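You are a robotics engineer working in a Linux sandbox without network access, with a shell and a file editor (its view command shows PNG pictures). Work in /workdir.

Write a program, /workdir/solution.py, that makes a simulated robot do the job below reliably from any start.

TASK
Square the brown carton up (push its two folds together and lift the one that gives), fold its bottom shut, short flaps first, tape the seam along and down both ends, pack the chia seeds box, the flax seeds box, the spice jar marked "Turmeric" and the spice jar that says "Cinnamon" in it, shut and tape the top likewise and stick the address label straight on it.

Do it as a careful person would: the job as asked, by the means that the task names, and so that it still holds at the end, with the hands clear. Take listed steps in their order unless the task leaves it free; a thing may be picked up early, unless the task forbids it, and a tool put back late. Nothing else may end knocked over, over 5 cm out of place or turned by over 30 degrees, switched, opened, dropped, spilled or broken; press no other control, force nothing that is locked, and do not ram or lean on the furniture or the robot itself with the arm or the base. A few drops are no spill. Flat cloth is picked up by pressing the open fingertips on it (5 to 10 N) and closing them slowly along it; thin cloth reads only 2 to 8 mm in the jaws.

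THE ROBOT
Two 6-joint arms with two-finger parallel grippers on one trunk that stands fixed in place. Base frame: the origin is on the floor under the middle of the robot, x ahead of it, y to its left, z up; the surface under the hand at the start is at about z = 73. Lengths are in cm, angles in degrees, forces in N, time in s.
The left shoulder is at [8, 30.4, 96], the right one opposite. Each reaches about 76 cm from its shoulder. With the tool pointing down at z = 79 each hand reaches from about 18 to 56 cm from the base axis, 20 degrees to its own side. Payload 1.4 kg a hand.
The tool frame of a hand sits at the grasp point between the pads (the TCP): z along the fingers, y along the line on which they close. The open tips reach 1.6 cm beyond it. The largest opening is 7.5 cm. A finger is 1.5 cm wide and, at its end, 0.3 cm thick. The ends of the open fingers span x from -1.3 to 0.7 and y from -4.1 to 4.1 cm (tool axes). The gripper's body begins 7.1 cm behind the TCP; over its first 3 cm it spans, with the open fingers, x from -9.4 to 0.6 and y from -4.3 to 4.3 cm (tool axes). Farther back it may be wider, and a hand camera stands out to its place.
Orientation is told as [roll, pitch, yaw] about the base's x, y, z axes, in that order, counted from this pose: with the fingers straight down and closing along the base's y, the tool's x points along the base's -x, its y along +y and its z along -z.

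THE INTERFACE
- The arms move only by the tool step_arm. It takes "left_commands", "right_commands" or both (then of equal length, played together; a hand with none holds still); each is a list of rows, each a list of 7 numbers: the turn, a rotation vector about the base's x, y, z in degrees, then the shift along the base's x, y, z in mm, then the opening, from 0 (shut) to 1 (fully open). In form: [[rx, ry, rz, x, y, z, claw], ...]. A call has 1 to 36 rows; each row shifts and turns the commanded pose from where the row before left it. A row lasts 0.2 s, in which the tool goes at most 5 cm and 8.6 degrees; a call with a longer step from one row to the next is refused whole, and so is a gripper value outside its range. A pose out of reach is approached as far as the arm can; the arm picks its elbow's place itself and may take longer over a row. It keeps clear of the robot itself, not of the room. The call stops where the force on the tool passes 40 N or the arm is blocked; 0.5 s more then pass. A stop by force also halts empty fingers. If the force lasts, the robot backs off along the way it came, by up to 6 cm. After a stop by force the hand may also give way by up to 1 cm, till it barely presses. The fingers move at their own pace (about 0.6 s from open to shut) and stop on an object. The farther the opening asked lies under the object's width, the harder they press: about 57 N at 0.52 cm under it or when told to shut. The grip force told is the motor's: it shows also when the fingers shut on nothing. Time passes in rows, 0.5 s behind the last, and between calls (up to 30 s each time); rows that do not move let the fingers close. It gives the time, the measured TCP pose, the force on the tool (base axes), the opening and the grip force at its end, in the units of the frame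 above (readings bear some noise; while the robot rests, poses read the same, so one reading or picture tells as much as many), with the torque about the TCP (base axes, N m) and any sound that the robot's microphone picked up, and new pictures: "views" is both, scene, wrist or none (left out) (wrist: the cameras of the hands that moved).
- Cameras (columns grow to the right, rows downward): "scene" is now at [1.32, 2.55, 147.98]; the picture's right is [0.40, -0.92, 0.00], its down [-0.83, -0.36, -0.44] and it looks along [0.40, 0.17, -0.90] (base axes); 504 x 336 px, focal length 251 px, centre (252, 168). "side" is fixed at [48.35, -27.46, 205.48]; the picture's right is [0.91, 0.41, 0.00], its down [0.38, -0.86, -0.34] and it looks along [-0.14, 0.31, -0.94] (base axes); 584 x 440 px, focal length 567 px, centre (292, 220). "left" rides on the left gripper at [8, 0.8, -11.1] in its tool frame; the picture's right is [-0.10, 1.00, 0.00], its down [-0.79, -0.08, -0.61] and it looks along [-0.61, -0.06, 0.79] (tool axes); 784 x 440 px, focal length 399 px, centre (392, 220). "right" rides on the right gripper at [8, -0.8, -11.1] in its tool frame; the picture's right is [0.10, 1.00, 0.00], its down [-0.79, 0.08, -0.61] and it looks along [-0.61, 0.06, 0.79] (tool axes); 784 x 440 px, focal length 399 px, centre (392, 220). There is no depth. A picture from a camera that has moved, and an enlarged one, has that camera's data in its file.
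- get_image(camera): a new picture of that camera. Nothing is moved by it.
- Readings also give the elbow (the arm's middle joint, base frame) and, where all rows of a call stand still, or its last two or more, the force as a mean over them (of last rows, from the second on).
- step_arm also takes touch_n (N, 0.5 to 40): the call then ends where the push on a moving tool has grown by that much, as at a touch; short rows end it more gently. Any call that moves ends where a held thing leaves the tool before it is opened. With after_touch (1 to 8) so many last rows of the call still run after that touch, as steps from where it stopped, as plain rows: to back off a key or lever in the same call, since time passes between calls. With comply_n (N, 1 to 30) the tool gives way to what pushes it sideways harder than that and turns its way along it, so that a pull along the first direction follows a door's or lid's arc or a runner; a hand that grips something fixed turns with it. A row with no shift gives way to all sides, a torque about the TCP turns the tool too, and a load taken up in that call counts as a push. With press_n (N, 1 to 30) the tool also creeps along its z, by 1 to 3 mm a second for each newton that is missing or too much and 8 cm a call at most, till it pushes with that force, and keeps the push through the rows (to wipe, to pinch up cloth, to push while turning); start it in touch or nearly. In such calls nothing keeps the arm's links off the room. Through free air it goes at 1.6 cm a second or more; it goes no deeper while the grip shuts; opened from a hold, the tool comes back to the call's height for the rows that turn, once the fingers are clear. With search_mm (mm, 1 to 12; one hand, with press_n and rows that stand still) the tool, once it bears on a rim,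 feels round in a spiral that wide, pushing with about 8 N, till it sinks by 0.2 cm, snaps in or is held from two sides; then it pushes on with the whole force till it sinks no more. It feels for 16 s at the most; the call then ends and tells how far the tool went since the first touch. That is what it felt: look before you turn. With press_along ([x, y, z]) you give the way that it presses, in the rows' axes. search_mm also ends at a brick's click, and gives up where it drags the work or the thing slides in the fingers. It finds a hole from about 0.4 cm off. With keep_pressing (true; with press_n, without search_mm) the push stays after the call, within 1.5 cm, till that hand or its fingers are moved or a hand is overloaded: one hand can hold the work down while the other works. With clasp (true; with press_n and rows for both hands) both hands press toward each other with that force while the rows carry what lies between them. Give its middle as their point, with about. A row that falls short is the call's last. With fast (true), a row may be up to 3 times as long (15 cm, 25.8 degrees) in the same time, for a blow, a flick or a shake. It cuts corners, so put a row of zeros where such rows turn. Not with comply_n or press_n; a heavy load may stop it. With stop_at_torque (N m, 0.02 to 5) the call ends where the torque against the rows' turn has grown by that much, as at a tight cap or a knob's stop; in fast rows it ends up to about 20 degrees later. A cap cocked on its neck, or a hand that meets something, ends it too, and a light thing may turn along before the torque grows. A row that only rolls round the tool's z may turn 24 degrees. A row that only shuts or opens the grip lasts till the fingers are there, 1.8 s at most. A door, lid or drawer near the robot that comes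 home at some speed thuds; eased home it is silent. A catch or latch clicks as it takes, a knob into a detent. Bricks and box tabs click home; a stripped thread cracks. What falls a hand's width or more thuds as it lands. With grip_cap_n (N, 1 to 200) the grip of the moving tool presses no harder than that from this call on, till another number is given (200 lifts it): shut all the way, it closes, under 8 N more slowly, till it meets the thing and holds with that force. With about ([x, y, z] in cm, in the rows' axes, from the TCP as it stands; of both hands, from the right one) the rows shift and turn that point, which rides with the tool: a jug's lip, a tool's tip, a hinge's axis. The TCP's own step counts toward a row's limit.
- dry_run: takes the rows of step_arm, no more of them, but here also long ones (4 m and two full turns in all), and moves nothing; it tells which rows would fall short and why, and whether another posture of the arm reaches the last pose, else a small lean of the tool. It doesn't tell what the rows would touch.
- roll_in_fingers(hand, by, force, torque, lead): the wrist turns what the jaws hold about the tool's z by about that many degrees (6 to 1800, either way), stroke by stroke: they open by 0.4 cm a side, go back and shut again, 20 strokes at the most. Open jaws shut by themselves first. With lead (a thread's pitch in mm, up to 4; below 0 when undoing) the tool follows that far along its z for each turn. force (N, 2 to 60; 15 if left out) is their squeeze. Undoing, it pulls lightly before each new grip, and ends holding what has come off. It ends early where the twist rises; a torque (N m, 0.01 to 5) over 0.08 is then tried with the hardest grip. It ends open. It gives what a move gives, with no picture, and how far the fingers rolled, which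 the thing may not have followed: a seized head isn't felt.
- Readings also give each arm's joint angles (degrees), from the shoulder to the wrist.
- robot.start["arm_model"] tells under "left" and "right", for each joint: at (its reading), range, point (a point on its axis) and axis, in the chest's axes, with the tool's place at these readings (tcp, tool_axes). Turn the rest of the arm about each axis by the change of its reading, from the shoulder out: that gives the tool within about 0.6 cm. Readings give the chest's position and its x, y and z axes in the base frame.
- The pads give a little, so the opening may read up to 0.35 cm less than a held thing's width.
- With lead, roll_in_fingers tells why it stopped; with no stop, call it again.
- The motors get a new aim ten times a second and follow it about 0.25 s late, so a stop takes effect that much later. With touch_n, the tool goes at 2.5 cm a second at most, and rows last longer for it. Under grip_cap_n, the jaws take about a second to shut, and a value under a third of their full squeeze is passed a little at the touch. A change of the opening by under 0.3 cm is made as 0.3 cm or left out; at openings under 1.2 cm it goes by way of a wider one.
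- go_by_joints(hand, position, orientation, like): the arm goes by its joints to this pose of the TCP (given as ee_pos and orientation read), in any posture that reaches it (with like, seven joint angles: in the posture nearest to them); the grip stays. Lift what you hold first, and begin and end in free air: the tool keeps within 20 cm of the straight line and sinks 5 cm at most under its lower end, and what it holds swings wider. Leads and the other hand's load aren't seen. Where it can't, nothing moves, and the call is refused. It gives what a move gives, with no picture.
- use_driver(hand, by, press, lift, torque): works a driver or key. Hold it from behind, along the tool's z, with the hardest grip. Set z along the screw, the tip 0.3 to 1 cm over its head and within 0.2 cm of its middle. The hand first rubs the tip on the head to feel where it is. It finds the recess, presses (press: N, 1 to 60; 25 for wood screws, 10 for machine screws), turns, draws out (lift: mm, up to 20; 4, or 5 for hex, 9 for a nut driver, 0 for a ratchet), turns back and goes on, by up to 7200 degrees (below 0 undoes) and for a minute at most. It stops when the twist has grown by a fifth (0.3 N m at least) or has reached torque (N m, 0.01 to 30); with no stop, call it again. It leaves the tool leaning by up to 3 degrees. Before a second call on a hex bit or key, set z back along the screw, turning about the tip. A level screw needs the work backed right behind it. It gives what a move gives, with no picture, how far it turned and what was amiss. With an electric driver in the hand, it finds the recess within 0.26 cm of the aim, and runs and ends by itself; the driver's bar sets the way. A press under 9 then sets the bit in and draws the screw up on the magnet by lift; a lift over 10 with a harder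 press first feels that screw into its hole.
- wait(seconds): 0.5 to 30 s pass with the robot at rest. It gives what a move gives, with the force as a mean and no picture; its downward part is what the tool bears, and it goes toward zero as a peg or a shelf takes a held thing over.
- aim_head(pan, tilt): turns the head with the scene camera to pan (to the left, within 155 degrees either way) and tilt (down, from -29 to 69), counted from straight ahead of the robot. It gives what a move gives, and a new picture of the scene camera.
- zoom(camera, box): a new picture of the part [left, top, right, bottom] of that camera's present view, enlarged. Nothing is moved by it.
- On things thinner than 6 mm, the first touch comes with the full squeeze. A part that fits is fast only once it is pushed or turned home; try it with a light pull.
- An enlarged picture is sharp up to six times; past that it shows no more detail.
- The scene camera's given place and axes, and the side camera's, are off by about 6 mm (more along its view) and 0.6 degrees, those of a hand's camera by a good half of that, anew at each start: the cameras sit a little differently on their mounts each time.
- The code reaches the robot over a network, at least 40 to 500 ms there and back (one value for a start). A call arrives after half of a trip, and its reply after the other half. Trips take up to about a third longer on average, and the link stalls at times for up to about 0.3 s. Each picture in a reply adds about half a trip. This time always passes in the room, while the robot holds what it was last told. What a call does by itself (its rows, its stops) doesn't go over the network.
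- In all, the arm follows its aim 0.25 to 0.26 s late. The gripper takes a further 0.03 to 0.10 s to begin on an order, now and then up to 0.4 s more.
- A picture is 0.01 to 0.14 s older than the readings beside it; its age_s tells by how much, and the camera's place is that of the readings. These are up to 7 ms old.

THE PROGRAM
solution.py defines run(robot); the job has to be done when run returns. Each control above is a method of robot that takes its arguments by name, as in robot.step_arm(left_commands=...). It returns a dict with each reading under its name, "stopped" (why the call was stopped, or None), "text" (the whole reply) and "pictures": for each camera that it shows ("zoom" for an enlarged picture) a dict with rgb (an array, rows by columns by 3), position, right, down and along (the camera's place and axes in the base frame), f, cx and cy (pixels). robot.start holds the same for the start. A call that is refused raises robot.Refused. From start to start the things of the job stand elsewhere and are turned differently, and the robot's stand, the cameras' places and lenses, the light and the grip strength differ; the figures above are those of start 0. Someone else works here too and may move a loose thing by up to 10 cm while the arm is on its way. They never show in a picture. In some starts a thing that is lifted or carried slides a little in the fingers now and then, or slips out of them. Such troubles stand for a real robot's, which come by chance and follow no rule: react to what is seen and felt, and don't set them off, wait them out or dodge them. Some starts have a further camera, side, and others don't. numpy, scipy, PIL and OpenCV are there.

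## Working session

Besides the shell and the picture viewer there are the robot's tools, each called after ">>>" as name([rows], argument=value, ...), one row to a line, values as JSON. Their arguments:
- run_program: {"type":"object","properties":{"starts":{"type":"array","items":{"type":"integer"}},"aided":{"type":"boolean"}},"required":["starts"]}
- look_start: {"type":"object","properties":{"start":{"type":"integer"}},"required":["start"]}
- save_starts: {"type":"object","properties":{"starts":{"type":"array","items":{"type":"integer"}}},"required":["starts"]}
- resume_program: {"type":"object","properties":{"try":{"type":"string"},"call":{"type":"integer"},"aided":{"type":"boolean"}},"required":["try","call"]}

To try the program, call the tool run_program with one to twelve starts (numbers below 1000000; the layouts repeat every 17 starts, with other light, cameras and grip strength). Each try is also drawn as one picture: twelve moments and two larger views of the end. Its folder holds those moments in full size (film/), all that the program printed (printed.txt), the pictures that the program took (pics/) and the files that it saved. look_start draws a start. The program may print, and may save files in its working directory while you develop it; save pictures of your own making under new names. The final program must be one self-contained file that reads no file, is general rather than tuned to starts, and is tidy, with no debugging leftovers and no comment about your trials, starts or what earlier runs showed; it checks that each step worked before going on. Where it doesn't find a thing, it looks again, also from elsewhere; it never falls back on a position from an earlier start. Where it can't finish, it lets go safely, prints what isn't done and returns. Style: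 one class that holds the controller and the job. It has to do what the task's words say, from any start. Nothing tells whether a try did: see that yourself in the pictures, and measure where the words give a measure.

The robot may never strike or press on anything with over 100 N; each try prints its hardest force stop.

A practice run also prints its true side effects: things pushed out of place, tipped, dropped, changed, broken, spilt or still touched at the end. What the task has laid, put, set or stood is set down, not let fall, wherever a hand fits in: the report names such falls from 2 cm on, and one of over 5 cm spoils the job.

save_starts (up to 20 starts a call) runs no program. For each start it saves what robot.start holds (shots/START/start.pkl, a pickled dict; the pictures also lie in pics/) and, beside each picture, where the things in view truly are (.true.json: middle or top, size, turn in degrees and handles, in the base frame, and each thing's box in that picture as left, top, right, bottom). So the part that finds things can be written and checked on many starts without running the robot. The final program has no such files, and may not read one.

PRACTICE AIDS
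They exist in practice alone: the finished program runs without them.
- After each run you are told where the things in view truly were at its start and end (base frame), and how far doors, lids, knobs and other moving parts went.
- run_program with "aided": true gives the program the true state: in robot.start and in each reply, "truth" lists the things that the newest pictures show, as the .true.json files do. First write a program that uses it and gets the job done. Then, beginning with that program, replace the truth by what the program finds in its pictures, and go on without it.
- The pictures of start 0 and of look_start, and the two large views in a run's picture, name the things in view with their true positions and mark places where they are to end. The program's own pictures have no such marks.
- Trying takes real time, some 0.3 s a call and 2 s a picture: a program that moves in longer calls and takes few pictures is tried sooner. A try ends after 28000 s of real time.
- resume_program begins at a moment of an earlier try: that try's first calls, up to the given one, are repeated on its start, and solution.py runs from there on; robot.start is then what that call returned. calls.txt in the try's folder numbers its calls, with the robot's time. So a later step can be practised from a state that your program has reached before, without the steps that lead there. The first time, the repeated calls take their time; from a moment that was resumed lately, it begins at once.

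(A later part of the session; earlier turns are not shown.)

View /workdir/view/a.png

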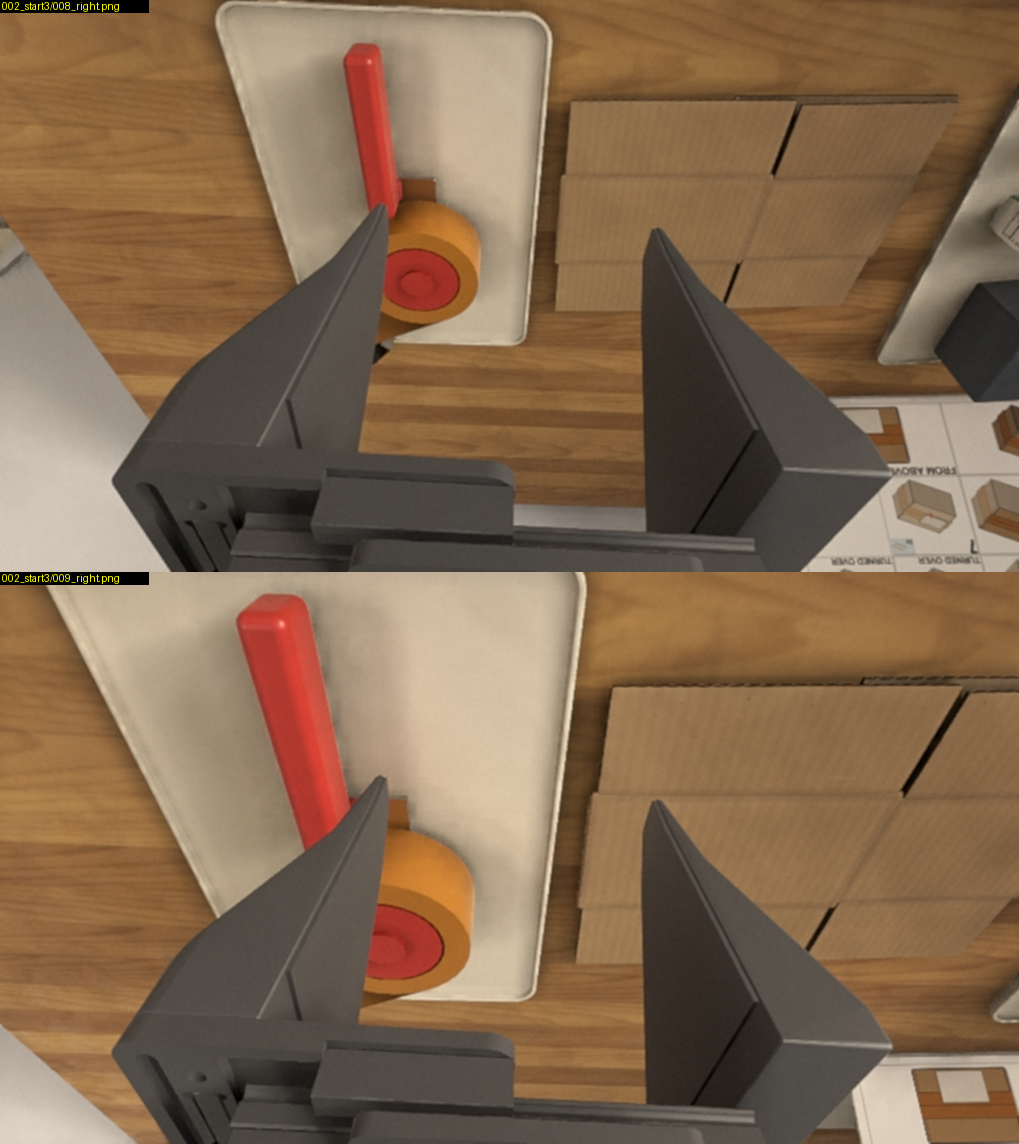

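View /workdir/runs/002_start3/film.png

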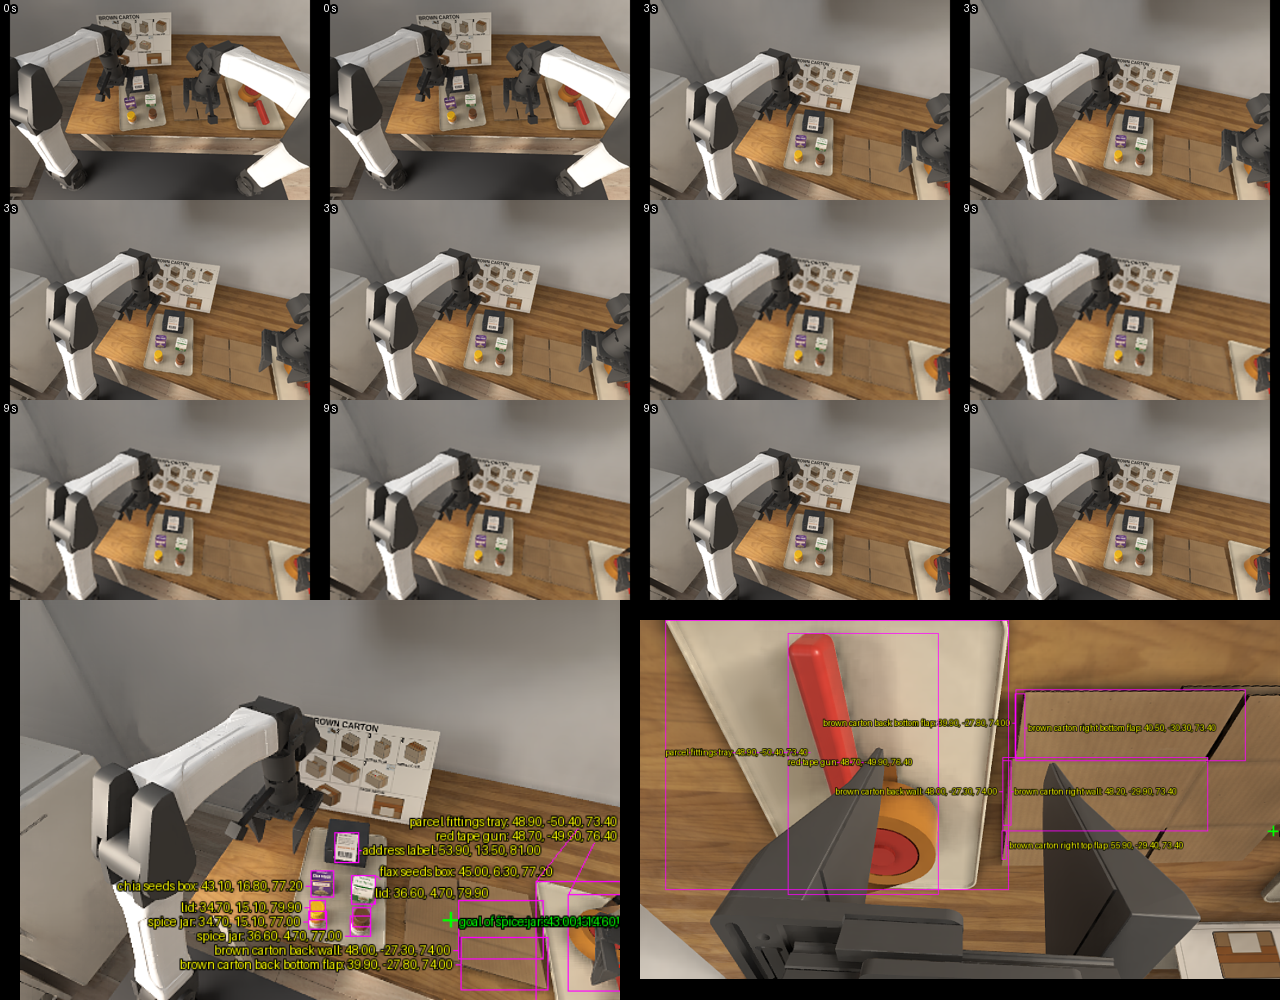

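```bash
cd /workdir; cat > tools/kin0.py <<'EOF'
import pickle, numpy as np
from scipy.spatial.transform import Rotation as Ro
np.set_printoptions(precision=3,suppress=True)
for s in (0,3,7,11):
  d=pickle.load(open(f'shots/{s}/start.pkl','rb'))
  for h in ('left','right'):
    m=d['arm_model'][h]
    P=np.array(m['point']);A=np.array(m['axis']);at=np.array(m['at'])
    tcp=np.array(m['tcp']);T=np.array(m['tool_axes']).T
    q=np.array([0,0,0,90,0,90,0.])
    P=P.copy();A=A.copy()
    for i in range(7):
        if not A[i].any(): continue
        R=Ro.from_rotvec(A[i]/np.linalg.norm(A[i])*np.radians(q[i]-at[i])).as_matrix()
        for j in range(i+1,7):
            P[j]=P[i]+R@(P[j]-P[i]);A[j]=R@A[j]
        tcp=P[i]+R@(tcp-P[i]);T=R@T
    if s in(0,3): print(s,h);print(np.c_[P,A]);print(tcp);print(T)
EOF
python3 tools/kin0.py
```

```text
0 left
[[ 6.    30.    -4.09   0.     0.    -1.   ]
 [ 7.999 29.997  0.     0.     1.     0.   ]
 [ 7.999 29.997  0.     0.     0.     0.   ]
 [ 8.007 29.999 26.405  0.     1.     0.   ]
 [32.505 29.993 32.402  0.     1.    -0.   ]
 [39.912 30.    36.348  0.    -0.     1.   ]
 [43.435 29.995 32.394 -1.     0.     0.   ]]
[56.532 30.001 27.994]
[[-0.  0.  1.]
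 [-0.  1. -0.]
 [-1. -0. -0.]]
0 right
[[  6.    -30.     -4.09    0.      0.      1.   ]
 [  8.002 -29.998  -0.      0.      1.      0.   ]
 [  8.002 -29.998  -0.      0.      0.      0.   ]
 [  8.002 -30.001  26.402   0.      1.     -0.   ]
 [ 32.5   -29.996  32.4     0.      1.     -0.   ]
 [ 39.9   -29.997  36.353  -0.      0.     -1.   ]
 [ 43.43  -30.002  32.405   1.     -0.     -0.   ]]
[ 56.535 -30.002  27.999]
[[-0. -0.  1.]
 [-0.  1. -0.]
 [-1. -0. -0.]]
3 left
[[ 6.    30.    -4.09   0.     0.    -1.   ]
 [ 8.003 29.998 -0.     0.     1.     0.   ]
 [ 8.003 29.998 -0.     0.     0.     0.   ]
 [ 8.006 29.999 26.396  0.     1.    -0.   ]
 [32.506 30.001 32.396  0.     1.    -0.   ]
 [39.907 29.996 36.348 -0.     0.     1.   ]
 [43.436 29.994 32.392 -1.    -0.    -0.   ]]
[56.536 29.997 27.993]
[[ 0. -0.  1.]
 [ 0.  1.  0.]
 [-1.  0.  0.]]
3 right
[[  6.    -30.     -4.09    0.      0.      1.   ]
 [  7.997 -29.995  -0.      0.      1.      0.   ]
 [  7.997 -29.995  -0.      0.      0.      0.   ]
 [  7.999 -29.997  26.401   0.      1.      0.   ]
 [ 32.504 -29.999  32.401   0.      1.     -0.   ]
 [ 39.902 -29.997  36.345  -0.      0.     -1.   ]
 [ 43.435 -30.005  32.399   1.      0.     -0.   ]]
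[ 56.537 -29.997  27.992]
[[-0. -0.  1.]
 [ 0.  1.  0.]
 [-1.  0. -0.]]
```

```bash
cd /workdir; cat > lib.py <<'EOF'
import numpy as np, json, math
from scipy.spatial.transform import Rotation as Ro
np.set_printoptions(precision=2,suppress=True,linewidth=160)
DOWN=np.diag([-1.,1.,-1.])
X,Y,Z=np.eye(3)
def unit(v):
    v=np.asarray(v,float); return v/np.linalg.norm(v)
def rot(axis,deg): return Ro.from_rotvec(unit(axis)*math.radians(deg)).as_matrix()
def rpy(o): return Ro.from_euler('xyz',o,degrees=True).as_matrix()@DOWN
def torpy(R): return Ro.from_matrix(R@DOWN).as_euler('xyz',degrees=True)
def frame(z,x=None,y=None):
    z=unit(z)
    if x is not None:
        x=np.asarray(x,float); x=unit(x-z*(x@z)); y=np.cross(z,x)
    else:
        y=np.asarray(y,float); y=unit(y-z*(y@z)); x=np.cross(y,z)
    return np.c_[x,y,z]
LO=np.array([-148,-88,2,-88,2,-118.]);HI=np.array([173,118,175,88,178,118.])
def ik(h,p,R):
    """joint angles (6) and the margin to the limits in degrees; None where out of reach"""
    sg=1 if h=='left' else -1
    w5=np.asarray(p,float)-16.63*R[:,2]-4.4*R[:,0]-np.array([6,30*sg,96.])
    az=math.atan2(w5[1],w5[0]); e=np.array([math.cos(az),math.sin(az),0]); n=np.cross(Z,e)
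    z=R[:,2]; d=z-n*(z@n)
    if np.linalg.norm(d)<1e-6: return None,-99
    d=unit(d); w4=w5-7.4*d; r=w4@e-2; hz=w4[2]
    L1,L2=26.4,math.hypot(24.5,6); D=math.hypot(r,hz)
    if D>L1+L2-1e-6 or D<2: return None,-(D-L1-L2)*5-10
    a=math.acos((L1*L1+D*D-L2*L2)/(2*L1*D)); up=math.atan2(hz,r)+a
    el=np.array([L1*math.cos(up),L1*math.sin(up)]); fo=math.atan2(hz-el[1],r-el[0])-math.atan2(6,24.5)
    q2=90-math.degrees(up); q3=90-math.degrees(fo)-q2
    q4=(math.degrees(fo-math.atan2(d[2],d@e))+180)%360-180
    side=math.degrees(math.asin(np.clip(z@n,-1,1)))
    x0=np.cross(n,d); y0=np.cross(z,x0)
    roll=math.degrees(math.atan2(R[:,0]@y0,R[:,0]@x0))
    q=np.array([-sg*math.degrees(az),q2,q3,q4,90+sg*side,-sg*roll])
    return q,float(min((q-LO).min(),(HI-q).min(),(L1+L2-D)*10))
def px(p,P):
    d=np.asarray(P,float)-p['position']; z=d@p['along']
    return np.stack([p['cx']+p['f']*(d@p['right'])/z, p['cy']+p['f']*(d@p['down'])/z],-1)
class Bot:
    def __init__(s,robot):
        s.r=robot; s.last=robot.start; s.cmd={}; s.grip={}; s.n=0
        for h in('left','right'):
            s.cmd[h]=s.pose(h); s.grip[h]=min(1,s.last[h+'_gripper_width']/7.49)
    def pose(s,h): return np.array(s.last[h+'_ee_pos'],float), rpy(s.last[h+'_orientation'])
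    def force(s,h): return np.array(s.last[h+'_contact_force'])
    def call(s,name,**k):
        r=getattr(s.r,name)(**k); s.n+=1
        if 'left_ee_pos' in r: s.last=r
        return r
    def show(s,tag='',hands=('left','right')):
        t=f"[{s.n}] {tag} t={s.last['clock']}"
        for h in hands:
            p,R=s.pose(h); c,C=s.cmd[h]
            t+=f" | {h[0]} p={p} dp={p-c} dR={np.degrees(Ro.from_matrix(R@C.T).as_rotvec()).round(1)} F={s.force(h)} w={s.last[h+'_gripper_width']}"
        if s.last['stopped']: t+=' STOP '+str(s.last['stopped'])
        for l in s.last['text'].split('\n'):
            if not l.startswith(('left_','right_','clock','chest','head','left joints','right joints')): t+='\n      '+l
        print(t)
    def path(s,paths,step=3.,turn=7.,grip=None,hold=0,**k):
        """paths: hand -> list of (p,R), equal lengths"""
        rows={h:[] for h in paths}; cur={h:s.cmd[h] for h in paths}; trace={h:[] for h in paths}
        if grip: s.grip.update(grip)
        for i in range(len(next(iter(paths.values())))):
            n=1
            for h in paths:
                p,R=paths[h][i]; rv=Ro.from_matrix(R@cur[h][1].T).as_rotvec(degrees=True)
                n=max(n,math.ceil(np.linalg.norm(p-cur[h][0])/step-1e-6),math.ceil(np.linalg.norm(rv)/turn-1e-6))
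            for h in paths:
                p,R=paths[h][i]; p=np.array(p,float); rv=Ro.from_matrix(R@cur[h][1].T).as_rotvec(degrees=True)
                rows[h]+=[[*map(float,rv/n),*map(float,(p-cur[h][0])*10/n),float(s.grip[h])]]*n
                trace[h]+=[(cur[h][0]+(p-cur[h][0])*(j+1)/n,Ro.from_rotvec(rv*(j+1)/n,degrees=True).as_matrix()@cur[h][1]) for j in range(n)]
                cur[h]=(p,R)
        for h in paths:
            rows[h]+=[[0]*6+[float(s.grip[h])]]*hold; trace[h]+=[cur[h]]*hold
            bad=[round(ik(h,*t)[1],1) for t in trace[h] if ik(h,*t)[1]<0]
            if bad: print('  IK!',h,bad)
        N=len(next(iter(rows.values()))); views=k.pop('views',None)
        for a in range(0,N,36):
            kk=dict(k)
            if views and a+36>=N: kk['views']=views
            r=s.call('step_arm',**{h+'_commands':rows[h][a:a+36] for h in paths},**kk)
            short=r['stopped'] or 'out of reach' in r['text']
            for h in paths: s.cmd[h]=s.pose(h) if short else trace[h][min(N,a+36)-1]
            if short: break
        return r
    def go(s,h,p=None,R=None,g=None,**k):
        p=s.cmd[h][0] if p is None else np.array(p,float); R=s.cmd[h][1] if R is None else R
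        return s.path({h:[(p,R)]},grip=None if g is None else {h:g},**k)
    def jump(s,h,p,R):
        q,m=ik(h,p,R)
        if q is None or m<0: print('  jump IK!',h,p,q,m)
        r=s.call('go_by_joints',hand=h,position=[float(v) for v in p],orientation=[float(v) for v in torpy(R)])
        s.cmd[h]=(np.array(p,float),R); return r
    def zoom(s,cam,pic,P,half):
        u,v=px(pic,P); H,W=pic['rgb'].shape[:2]; hv=half*H/W
        u=np.clip(u,half,W-half); v=np.clip(v,hv,H-hv)
        return s.call('zoom',camera=cam,box=[int(u-half),int(v-hv),int(u+half),int(v+hv)])['pictures']['zoom']
    def truth(s,name,r=None):
        return [t for t in (r or s.last).get('truth',[]) if t['name']==name]
CAMP={'left':np.array([8,.8,-11.1]),'right':np.array([8,-.8,-11.1])}
CAMA={'left':unit([-.61,-.06,.79]),'right':unit([-.61,.06,.79])}
def lookpose(h,target,along,up,dist,lift=12):
    """tool pose whose camera sees target from dist, lift degrees above the picture's centre"""
    a=rot(Y,lift)@CAMA[h]
    R=frame(along,x=up)@frame(a,x=X).T
    return np.array(target,float)-unit(along)*dist-R@CAMP[h],R
EOF
cat > tools/t1.py <<'EOF'
import sys; sys.path.insert(0,'/workdir')
from lib import *
import pickle
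for s in (0,3,7,11):
  d=pickle.load(open(f'shots/{s}/start.pkl','rb'))
  for h in ('left','right'):
    print(ik(h,d[h+'_ee_pos'],rpy(d[h+'_orientation'])), d[h+'_joint angles'])
for tg,al,up,dist in [([56,-50,78],[0,0,-1],[-1,0,0],24),([52,-50,78],[0,0,-1],[0,1,0],30),([56,-50,78],[.3,-.8,-.6],[0,0,1],24),([56,-50,78],[.3,.8,-.6],[0,0,1],24),([56,-50,78],[.8,0,-.6],[0,0,1],28)]:
    p,R=lookpose('right',tg,al,up,dist); print(p,R[:,2],ik('right',p,R))
EOF
python3 tools/t1.py
```

```text
(array([-12.75,   1.91,  92.64,  85.5 ,  90.22, -13.15]), 2.4995554565406906) [-12.8, 1.9, 0.0, 92.6, 85.5, 90.2, -13.2]
(array([52.1 , 33.03, 67.18, 79.97, 90.26, 51.8 ]), 8.032080932050008) [52.0, 33.1, 0.0, 67.1, 80.0, 90.2, 51.7]
(array([20.09, 19.21, 86.84, 73.74, 90.29, 20.09]), 14.262164485612288) [20.1, 19.3, 0.0, 86.7, 73.8, 90.3, 20.1]
(array([29.27, 13.05, 95.03, 72.57, 89.74, 29.27]), 15.428621927292482) [29.2, 13.0, 0.0, 95.1, 72.5, 89.7, 29.2]
(array([-31.43,   5.26, 104.1 ,  70.51,  90.98, -31.34]), 17.488148380977464) [-31.5, 5.3, 0.0, 104.2, 70.4, 90.9, -31.3]
(array([30.44, 15.24, 80.31, 84.47, 89.64, 30.24]), 3.527186528824359) [30.4, 15.3, 0.0, 80.3, 84.5, 89.7, 30.2]
(array([-0.82, 17.43, 89.49, 73.08, 90.3 , -0.82]), 14.919988943963745) [-0.8, 17.4, 0.0, 89.5, 73.1, 90.3, -0.8]
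(array([49.11, 27.2 , 75.95, 76.89, 89.64, 48.91]), 11.108669836857302) [49.1, 27.2, 0.0, 76.0, 76.8, 89.7, 48.9]
[ 58.4  -49.94  88.51] [-0.43 -0.07 -0.9 ] (None, -93.74305527848536)
[ 52.06 -52.4   94.51] [-0.07  0.43 -0.9 ] (None, -57.573529134262756)
[ 52.44 -40.68  82.07] [ 0.41 -0.9  -0.16] (array([   7.14,   62.8 ,  113.01,  -56.6 ,  160.38, -151.59]), -33.59029259371175)
[ 52.55 -59.36  82.07] [ 0.28  0.94 -0.16] (None, -92.76976197907396)
[ 42.95 -50.06  84.78] [ 0.98  0.07 -0.19] (array([-46.88,  55.16, 142.53, -90.28,  40.55, 167.35]), -49.35337730620125)
```

```bash
cd /workdir; cat > solution.py <<'EOF'
from lib import *
def run(robot):
    b=Bot(robot)
    b.go('left',[28,50,98]); b.show('a')
    b.go('left',hold=5); b.show('hold')
    b.go('right',[28,-25,98]); b.show('a')
    p=b.call('aim_head',pan=14,tilt=42)['pictures']['scene']
    z=b.zoom('scene',p,[72,16,88],75)
    p=b.call('aim_head',pan=-45,tilt=48)['pictures']['scene']
    b.go('right',[25,-5,96]); b.show('a')
    z=b.zoom('scene',p,[50,-50,77],55)
    z=b.zoom('scene',p,[57,-50,77],30)
    b.go('right',[35,-35,98])
    for tg,al,up,dist in [([56,-50,78],[.35,-.1,-1],[-1,0,0],27),([56,-50,78],[.6,-.6,-.6],[0,0,-1],28),([56,-50,78],[.8,-.2,-.7],[0,0,-1],28)]:
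        p,R=lookpose('right',tg,al,up,dist); print(p,R[:,2],ik('right',p,R))
    for p,z,x in [([56,-50,93],[.3,-.1,-1],[-1,0,0]),([62,-52,90],[.45,-.2,-1],[-1,0,0]),([55,-48,90],[.3,-.1,-1],[0,1,0]),([58,-52,90],[.3,-.1,-1],[-.3,-1,0])]:
        R=frame(z,x=x); print(ik('right',p,R))
        b.go('right',p,R,views='wrist',hold=2); b.show('look',['right'])
EOF
```

```text
(no output)
```

>>> run_program(starts=[3], aided=true)

```text
start 3: the program crashed; ended at 0 s after 0 calls; force stops 0; side effects: none; picture: runs/003_start3/film.png
truly, at the start (base frame, cm): brown carton middle [47.2, -14.4, 73.2], turned -86.0 degrees; chia seeds box middle [43.1, 16.8, 77.2], turned -76.0 degrees; brown carton inside top [43.0, -14.6, 79.8], turned -86.0 degrees; flax seeds box middle [45.0, 6.3, 77.2], turned -85.0 degrees; spice jar middle [34.7, 15.1, 77.0], turned -70.0 degrees; spice jar middle [36.6, 4.7, 77.0], turned -88.0 degrees; address label middle [53.9, 13.5, 81.0], turned -80.0 degrees; lid middle [34.7, 15.1, 79.9], turned -70.0 degrees; lid middle [36.6, 4.7, 79.9], turned -88.0 degrees; brown carton left bottom flap middle [39.3, -12.3, 73.8], turned to 0.0 degrees (shut 90.0, open 0.0); brown carton front bottom flap middle [39.1, -14.9, 73.2], turned to 0.0 degrees (shut 90.0, open 0.0); parcel parts tray middle [47.9, 12.4, 73.4], turned -80.0 degrees; brown carton left wall middle [47.1, -11.9, 73.8], turned to 2.0 degrees (shut 90.0, open 0.0); brown carton back bottom flap middle [39.9, -27.8, 74.0], turned to 0.0 degrees (shut 90.0, open 0.0); label feeder middle [57.7, 14.1, 77.2], turned -80.0 degrees; brown carton back wall middle [48.0, -27.3, 74.0], turned to 178.0 degrees (shut 90.0, open 0.0)
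truly, at the end (base frame, cm): brown carton middle [47.2, -14.4, 73.2], turned -86.0 degrees; chia seeds box middle [43.1, 16.8, 77.2], turned -76.0 degrees; brown carton inside top [43.0, -14.6, 79.8], turned -86.0 degrees; flax seeds box middle [45.0, 6.3, 77.2], turned -85.0 degrees; spice jar middle [34.7, 15.1, 77.0], turned -70.0 degrees; spice jar middle [36.6, 4.7, 77.0], turned -88.0 degrees; address label middle [53.9, 13.5, 81.0], turned -80.0 degrees; lid middle [34.7, 15.1, 79.9], turned -70.0 degrees; lid middle [36.6, 4.7, 79.9], turned -88.0 degrees; brown carton left bottom flap middle [39.3, -12.3, 73.8], turned to 0.0 degrees (shut 90.0, open 0.0); brown carton front bottom flap middle [39.1, -14.9, 73.2], turned to 0.0 degrees (shut 90.0, open 0.0); parcel parts tray middle [47.9, 12.4, 73.4], turned -80.0 degrees; brown carton left wall middle [47.1, -11.9, 73.8], turned to 2.0 degrees (shut 90.0, open 0.0); brown carton back bottom flap middle [39.9, -27.8, 74.0], turned to 0.0 degrees (shut 90.0, open 0.0); label feeder middle [57.7, 14.1, 77.2], turned -80.0 degrees; brown carton back wall middle [48.0, -27.3, 74.0], turned to 178.0 degrees (shut 90.0, open 0.0)
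truly, parts that move: brown carton left bottom flap turns from 90 (shut) to 0 (open) degrees: 0 at the start, 0 to 0 on the way, 0 at the end; brown carton front bottom flap turns from 90 (shut) to 0 (open) degrees: 0 at the start, 0 to 0 on the way, 0 at the end; brown carton left wall turns from 90 (shut) to 0 (open) degrees: 2 at the start, 2 to 2 on the way, 2 at the end; brown carton back bottom flap turns from 90 (shut) to 0 (open) degrees: 0 at the start, 0 to 0 on the way, 0 at the end; brown carton back wall turns from 90 (shut) to 0 (open) degrees: 178 at the start, 178 to 178 on the way, 178 at the end
Traceback (most recent call last):
  File "solution.py", line 1, in <module>
    from lib import *
ModuleNotFoundError: No module named 'lib'
```

```bash
cd /workdir; mkdir -p exp; sed 1d solution.py > exp/e1.py; cat > mk <<'EOF'
#!/bin/sh
cd /workdir; cat lib.py "$@" > solution.py; python3 -m py_compile solution.py
EOF
chmod +x mk; ./mk exp/e1.py
```

```text
(no output)
```

>>> run_program(starts=[3])

```text
start 3: the program ran to its end; ended at 28 s after 14 calls; force stops 0; side effects: none; picture: runs/004_start3/film.png
truly, at the start (base frame, cm): brown carton middle [47.2, -14.4, 73.2], turned -86.0 degrees; chia seeds box middle [43.1, 16.8, 77.2], turned -76.0 degrees; brown carton inside top [43.0, -14.6, 79.8], turned -86.0 degrees; flax seeds box middle [45.0, 6.3, 77.2], turned -85.0 degrees; spice jar middle [34.7, 15.1, 77.0], turned -70.0 degrees; spice jar middle [36.6, 4.7, 77.0], turned -88.0 degrees; address label middle [53.9, 13.5, 81.0], turned -80.0 degrees; lid middle [34.7, 15.1, 79.9], turned -70.0 degrees; lid middle [36.6, 4.7, 79.9], turned -88.0 degrees; brown carton left bottom flap middle [39.3,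 -12.3, 73.8], turned to 0.0 degrees (shut 90.0, open 0.0); brown carton front bottom flap middle [39.1, -14.9, 73.2], turned to 0.0 degrees (shut 90.0, open 0.0); parcel parts tray middle [47.9, 12.4, 73.4], turned -80.0 degrees; brown carton left wall middle [47.1, -11.9, 73.8], turned to 2.0 degrees (shut 90.0, open 0.0); brown carton back bottom flap middle [39.9, -27.8, 74.0], turned to 0.0 degrees (shut 90.0, open 0.0); label feeder middle [57.7, 14.1, 77.2], turned -80.0 degrees; brown carton back wall middle [48.0, -27.3, 74.0], turned to 178.0 degrees (shut 90.0, open 0.0)
truly, at the end (base frame, cm): brown carton middle [47.2, -14.4, 73.2], turned -86.0 degrees; chia seeds box middle [43.1, 16.8, 77.2], turned -76.0 degrees; brown carton inside top [43.0, -14.6, 79.8], turned -86.0 degrees; flax seeds box middle [45.0, 6.3, 77.2], turned -85.0 degrees; spice jar middle [34.7, 15.1, 77.0], turned -70.0 degrees; spice jar middle [36.6, 4.7, 77.0], turned -88.0 degrees; address label middle [53.9, 13.5, 81.0], turned -80.0 degrees; red tape gun middle [48.7, -49.9, 76.4], turned 1.0 degrees; parcel fittings tray middle [48.9, -50.4, 73.4], turned -89.0 degrees; brown carton back top flap middle [56.1, -26.8, 74.0], turned to 0.0 degrees (shut 90.0, open 0.0); brown carton back wall middle [48.0, -27.3, 74.0], turned to 178.0 degrees (shut 90.0, open 0.0); brown carton back bottom flap middle [39.9, -27.8, 74.0], turned to 0.0 degrees (shut 90.0, open 0.0); lid middle [34.7, 15.1, 79.9], turned -70.0 degrees; brown carton front top flap middle [55.3, -13.9, 73.2], turned to 0.0 degrees (shut 90.0, open 0.0); brown carton left top flap middle [54.8, -11.4, 73.8], turned to 0.0 degrees (shut 90.0, open 0.0); brown carton left wall middle [47.1, -11.9, 73.8], turned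 to 2.0 degrees (shut 90.0, open 0.0)
truly, parts that move: brown carton left bottom flap turns from 90 (shut) to 0 (open) degrees: 0 at the start, 0 to 0 on the way, 0 at the end; brown carton front bottom flap turns from 90 (shut) to 0 (open) degrees: 0 at the start, 0 to 0 on the way, 0 at the end; brown carton left wall turns from 90 (shut) to 0 (open) degrees: 2 at the start, 2 to 2 on the way, 2 at the end; brown carton back bottom flap turns from 90 (shut) to 0 (open) degrees: 0 at the start, 0 to 0 on the way, 0 at the end; brown carton back wall turns from 90 (shut) to 0 (open) degrees: 178 at the start, 178 to 178 on the way, 178 at the end; brown carton left top flap turns from 90 (shut) to 0 (open) degrees: 0 at the start, 0 to 0 on the way, 0 at the end; brown carton front top flap turns from 90 (shut) to 0 (open) degrees: 0 at the start, 0 to 0 on the way, 0 at the end; brown carton back top flap turns from 90 (shut) to 0 (open) degrees: 0 at the start, 0 to 0 on the way, 0 at the end
[1] a t=3.1 | l p=[27.91 50.02 98.01] dp=[-0.09  0.02  0.01] dR=[0.7 0.1 0.1] F=[-2.9 -3.  -0.8] w=7.49 | r p=[ 30.21 -13.87  95.84] dp=[0.   0.01 0.  ] dR=[0. 0. 0.] F=[-0.6 -0.3 -0.3] w=7.49
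[2] hold t=5.1 | l p=[27.93 50.01 98.01] dp=[-0.07  0.01  0.01] dR=[0.7 0.1 0.1] F=[-0.8 -0.6 -0.2] w=7.49 | r p=[ 30.22 -13.89  95.84] dp=[ 0.01 -0.01  0.  ] dR=[0. 0. 0.] F=[ 0.  -0.1  0. ] w=7.49
[3] a t=6.7 | l p=[27.93 50.01 98.01] dp=[-0.07  0.01  0.01] dR=[0.7 0.1 0.1] F=[-1.3 -0.8 -0.5] w=7.49 | r p=[ 28.16 -24.74  98.07] dp=[0.16 0.26 0.07] dR=[-0.  -0.3 -0.1] F=[0.9 0.4 0.8] w=7.49
[7] a t=13.1 | l p=[27.94 50.02 98.02] dp=[-0.06  0.02  0.02] dR=[0.7 0.1 0.1] F=[-1.5 -0.3 -0.6] w=7.49 | r p=[24.85 -5.08 95.98] dp=[-0.15 -0.08 -0.02] dR=[-0.2  0.3  0.1] F=[-2.9 -2.5 -0.2] w=7.49
[ 53.82 -48.59  91.47] [-0.11 -0.16 -0.98] (None, -41.33544418114083)
[ 48.65 -42.56  88.34] [ 0.3  -0.39 -0.87] (array([-12.26,  28.02,  93.1 ,  35.75, 108.57,  29.9 ]), 52.25213742057514)
[ 46.79 -47.64  89.22] [ 0.38 -0.16 -0.91] (array([-22.49,  27.4 ,  91.37,  36.9 ,  90.35,  -7.72]), 51.10032395473135)
(None, -16.474707331477116)
  IK! right [-16.5, -16.5, -16.5]
[11] look t=19.6 | r p=[ 54.08 -48.71  92.7 ] dp=[0. 0. 0.] dR=[0. 0. 0.] F=[ 1.1 -0.5 -0.8] w=7.49
      right hand out of reach, approached as far as the arm can: row 9 (row 9: joint 4 at its end (1 is at the shoulder); short by 2.1 cm and 1.0 degrees)
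(None, -22.225242525148676)
  IK! right [-13.5, -17.8, -22.2, -22.2, -22.2]
[12] look t=20.7 | r p=[ 54.9  -48.92  92.52] dp=[0. 0. 0.] dR=[0. 0. 0.] F=[ 3.6 -1.4 -1.2] w=7.49
      right hand out of reach, approached as far as the arm can: row 1 (row 1: the arm can't take that pose from this posture; short by 2.1 cm and 2.0 degrees)
(array([-25.23,  47.12,  58.11,  57.34,  87.95,  65.88]), 30.663447631187665)
[13] look t=24.9 | r p=[ 55.17 -48.1   89.94] dp=[ 0.17 -0.1  -0.06] dR=[-0.1  0.7  0.5] F=[ 0.8 -0.5  0.1] w=7.49
(array([-18.47,  55.56,  43.78,  63.11,  89.99, -91.69]), 17.602606264322702)
  IK! right [-10.6, -11.9, -12.9, -13.7, -14.1, -14.2, -14.1, -13.7, -13.0, -12.1, -10.9]
[14] look t=27.4 | r p=[ 55.88 -49.47  90.12] dp=[0. 0. 0.] dR=[0. 0. 0.] F=[-2.1  0.2 -0.2] w=7.49
      right hand out of reach, approached as far as the arm can: row 8 (row 8: the arm can't take that pose from this posture; short by 0.3 cm and 3.0 degrees)
```

```bash
cd /workdir; P=runs/004_start3/pics; ls $P/*.png; python3 tools/mont.py view/a.png 2 1.5 $P/*zoom.png $P/006_scene.png;  python3 tools/mont.py view/b.png 2 1.1 $P/011_right.png $P/012_right.png $P/013_right.png $P/014_right.png
```

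```text
runs/004_start3/pics/000_left.png
runs/004_start3/pics/000_right.png
runs/004_start3/pics/000_scene.png
runs/004_start3/pics/000_side.png
runs/004_start3/pics/005_scene.png
runs/004_start3/pics/006_zoom.png
runs/004_start3/pics/007_scene.png
runs/004_start3/pics/009_zoom.png
runs/004_start3/pics/010_zoom.png
runs/004_start3/pics/013_right.png
runs/004_start3/pics/014_right.png
runs/004_start3/pics/015_right.png
runs/004_start3/pics/017_right.pngTraceback (most recent call last):
  File "/workdir/tools/mont.py", line 15, in <module>
    montage(sys.argv[4:], sys.argv[1], int(sys.argv[2]), float(sys.argv[3]))
    ~~~~~~~^^^^^^^^^^^^^^^^^^^^^^^^^^^^^^^^^^^^^^^^^^^^^^^^^^^^^^^^^^^^^^^^^
  File "/workdir/tools/mont.py", line 4, in montage
    ims=[Image.open(f).convert('RGB') for f in files]
         ~~~~~~~~~~^^^
    fp = builtins.open(filename, "rb")
FileNotFoundError: [Errno 2] No such file or directory: 'runs/004_start3/pics/006_scene.png'
Traceback (most recent call last):
  File "/workdir/tools/mont.py", line 15, in <module>
    montage(sys.argv[4:], sys.argv[1], int(sys.argv[2]), float(sys.argv[3]))
    ~~~~~~~^^^^^^^^^^^^^^^^^^^^^^^^^^^^^^^^^^^^^^^^^^^^^^^^^^^^^^^^^^^^^^^^^
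  File "/workdir/tools/mont.py", line 4, in montage
    ims=[Image.open(f).convert('RGB') for f in files]
         ~~~~~~~~~~^^^
FileNotFoundError: [Errno 2] No such file or directory: 'runs/004_start3/pics/011_right.png'
```

View /workdir/view/a.png

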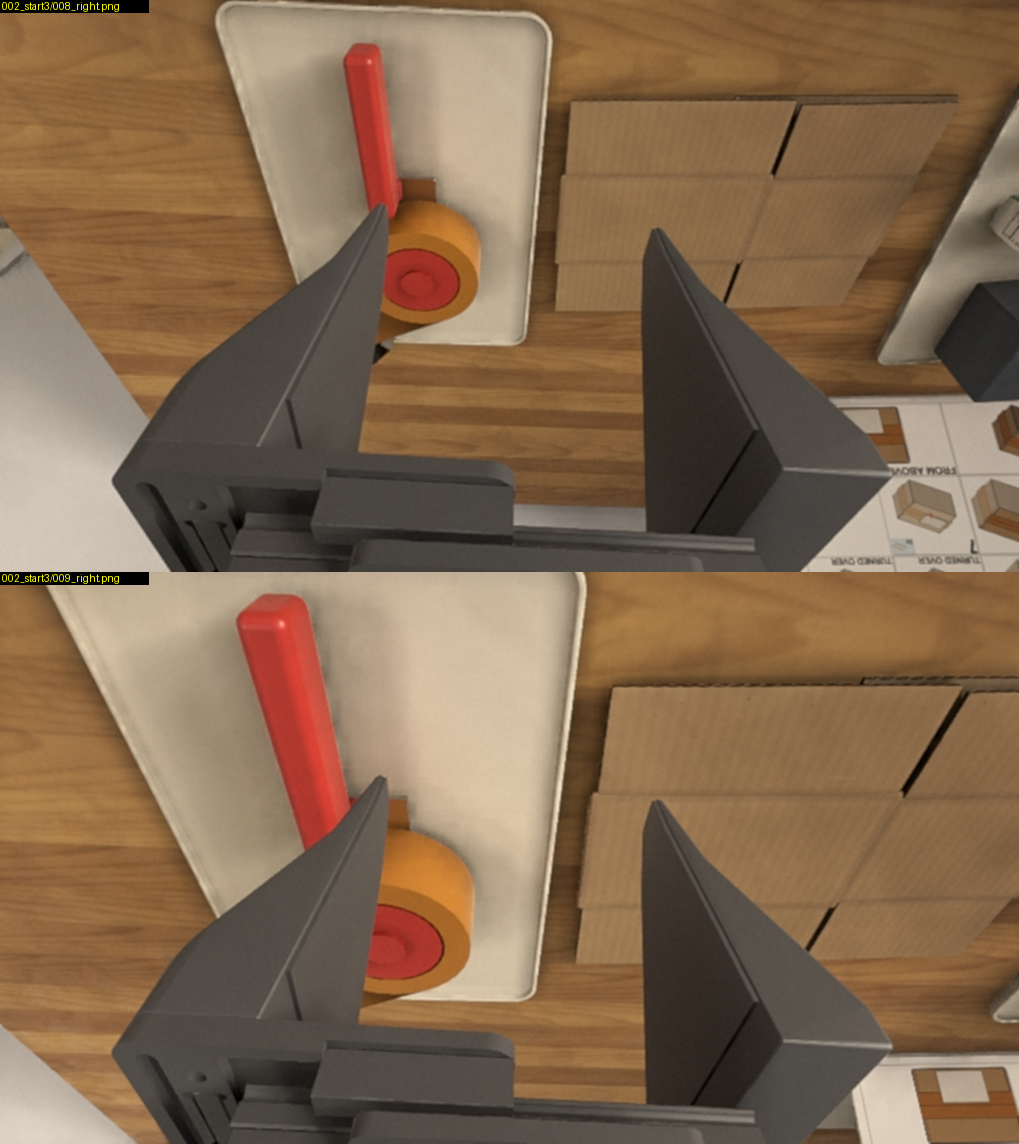

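View /workdir/view/b.png

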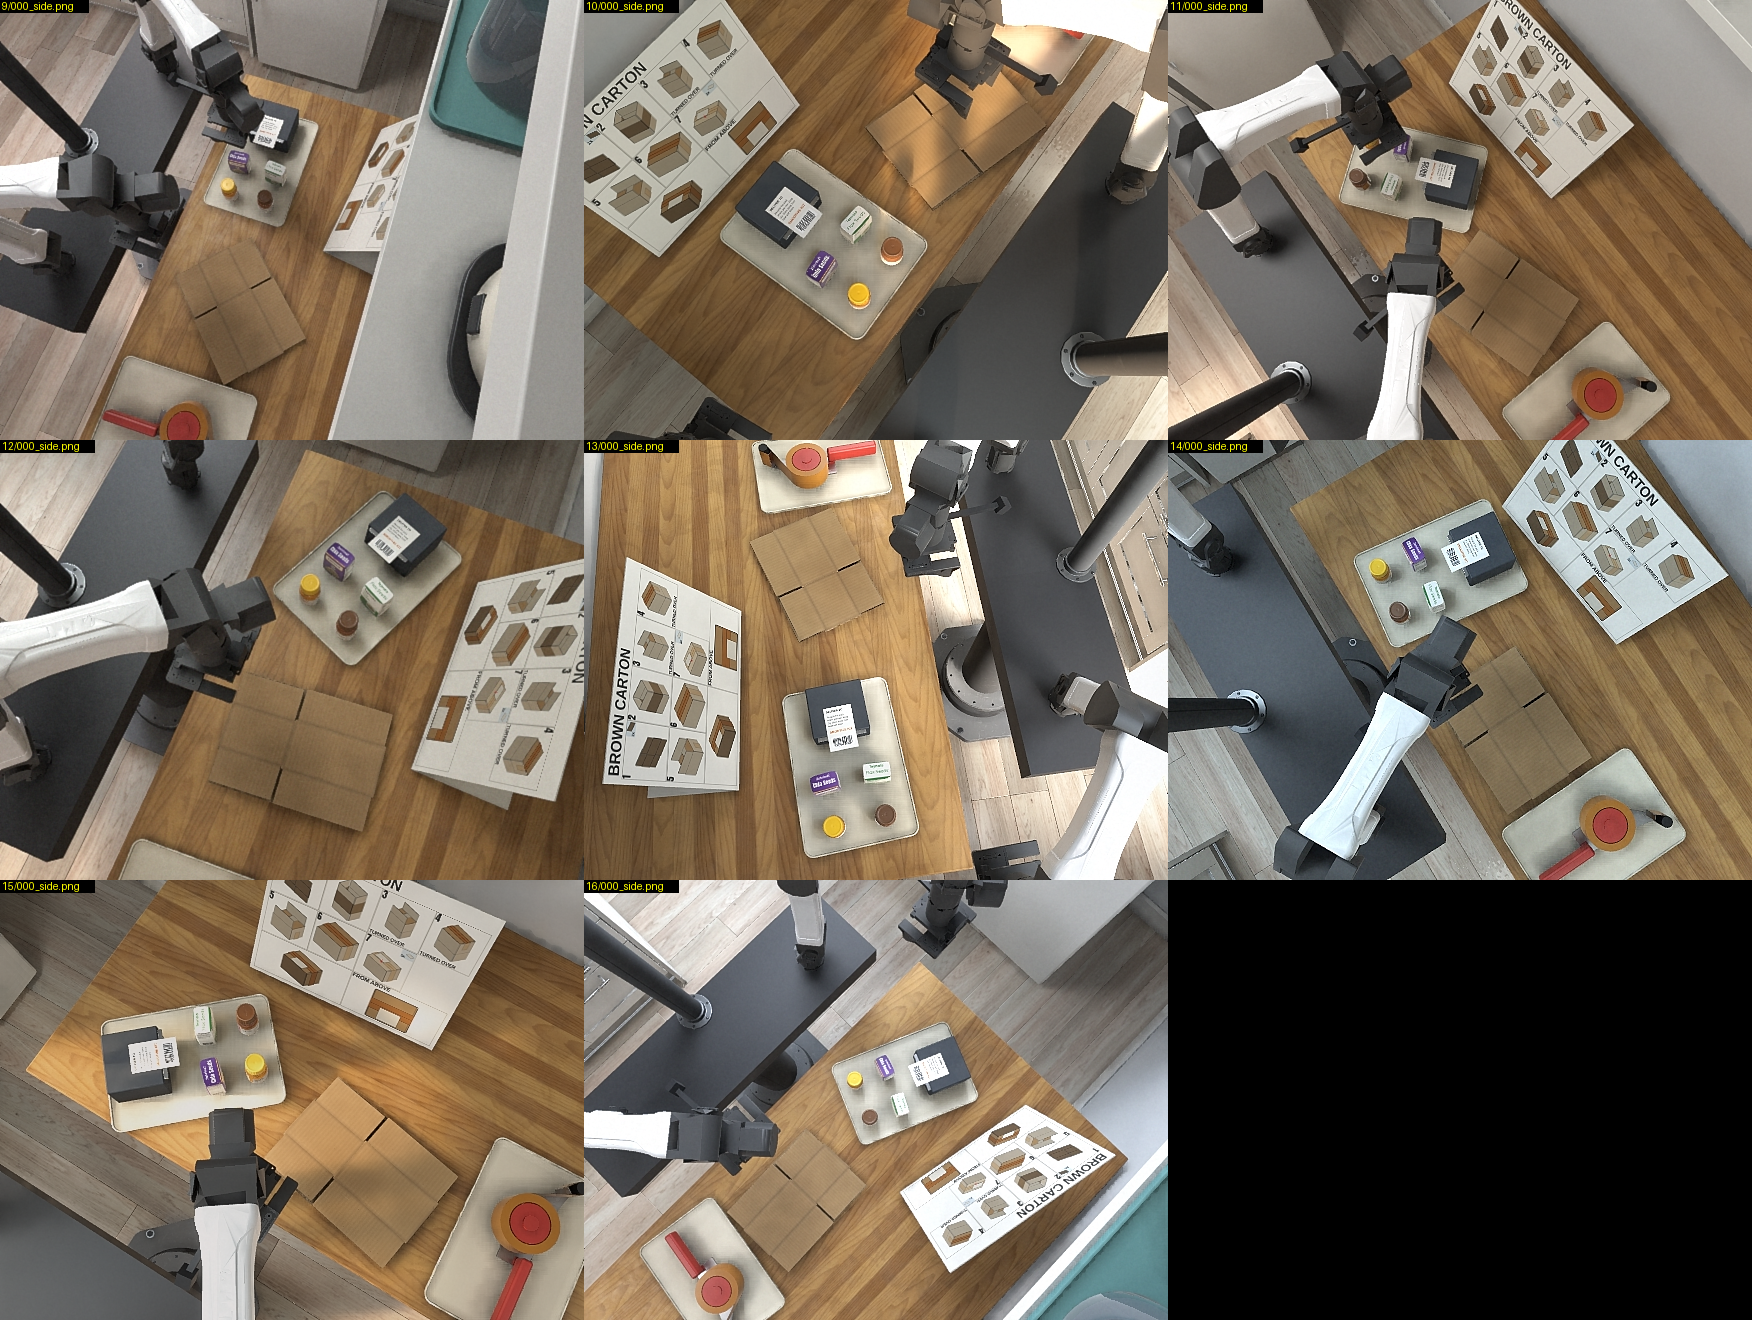

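```bash
cd /workdir; rm view/*; P=runs/004_start3/pics; python3 tools/mont.py view/a.png 2 1.4 $P/*zoom.png $P/007_scene.png;  python3 tools/mont.py view/b.png 2 1.0 $P/01*_right.png
```

```text
(no output)
```

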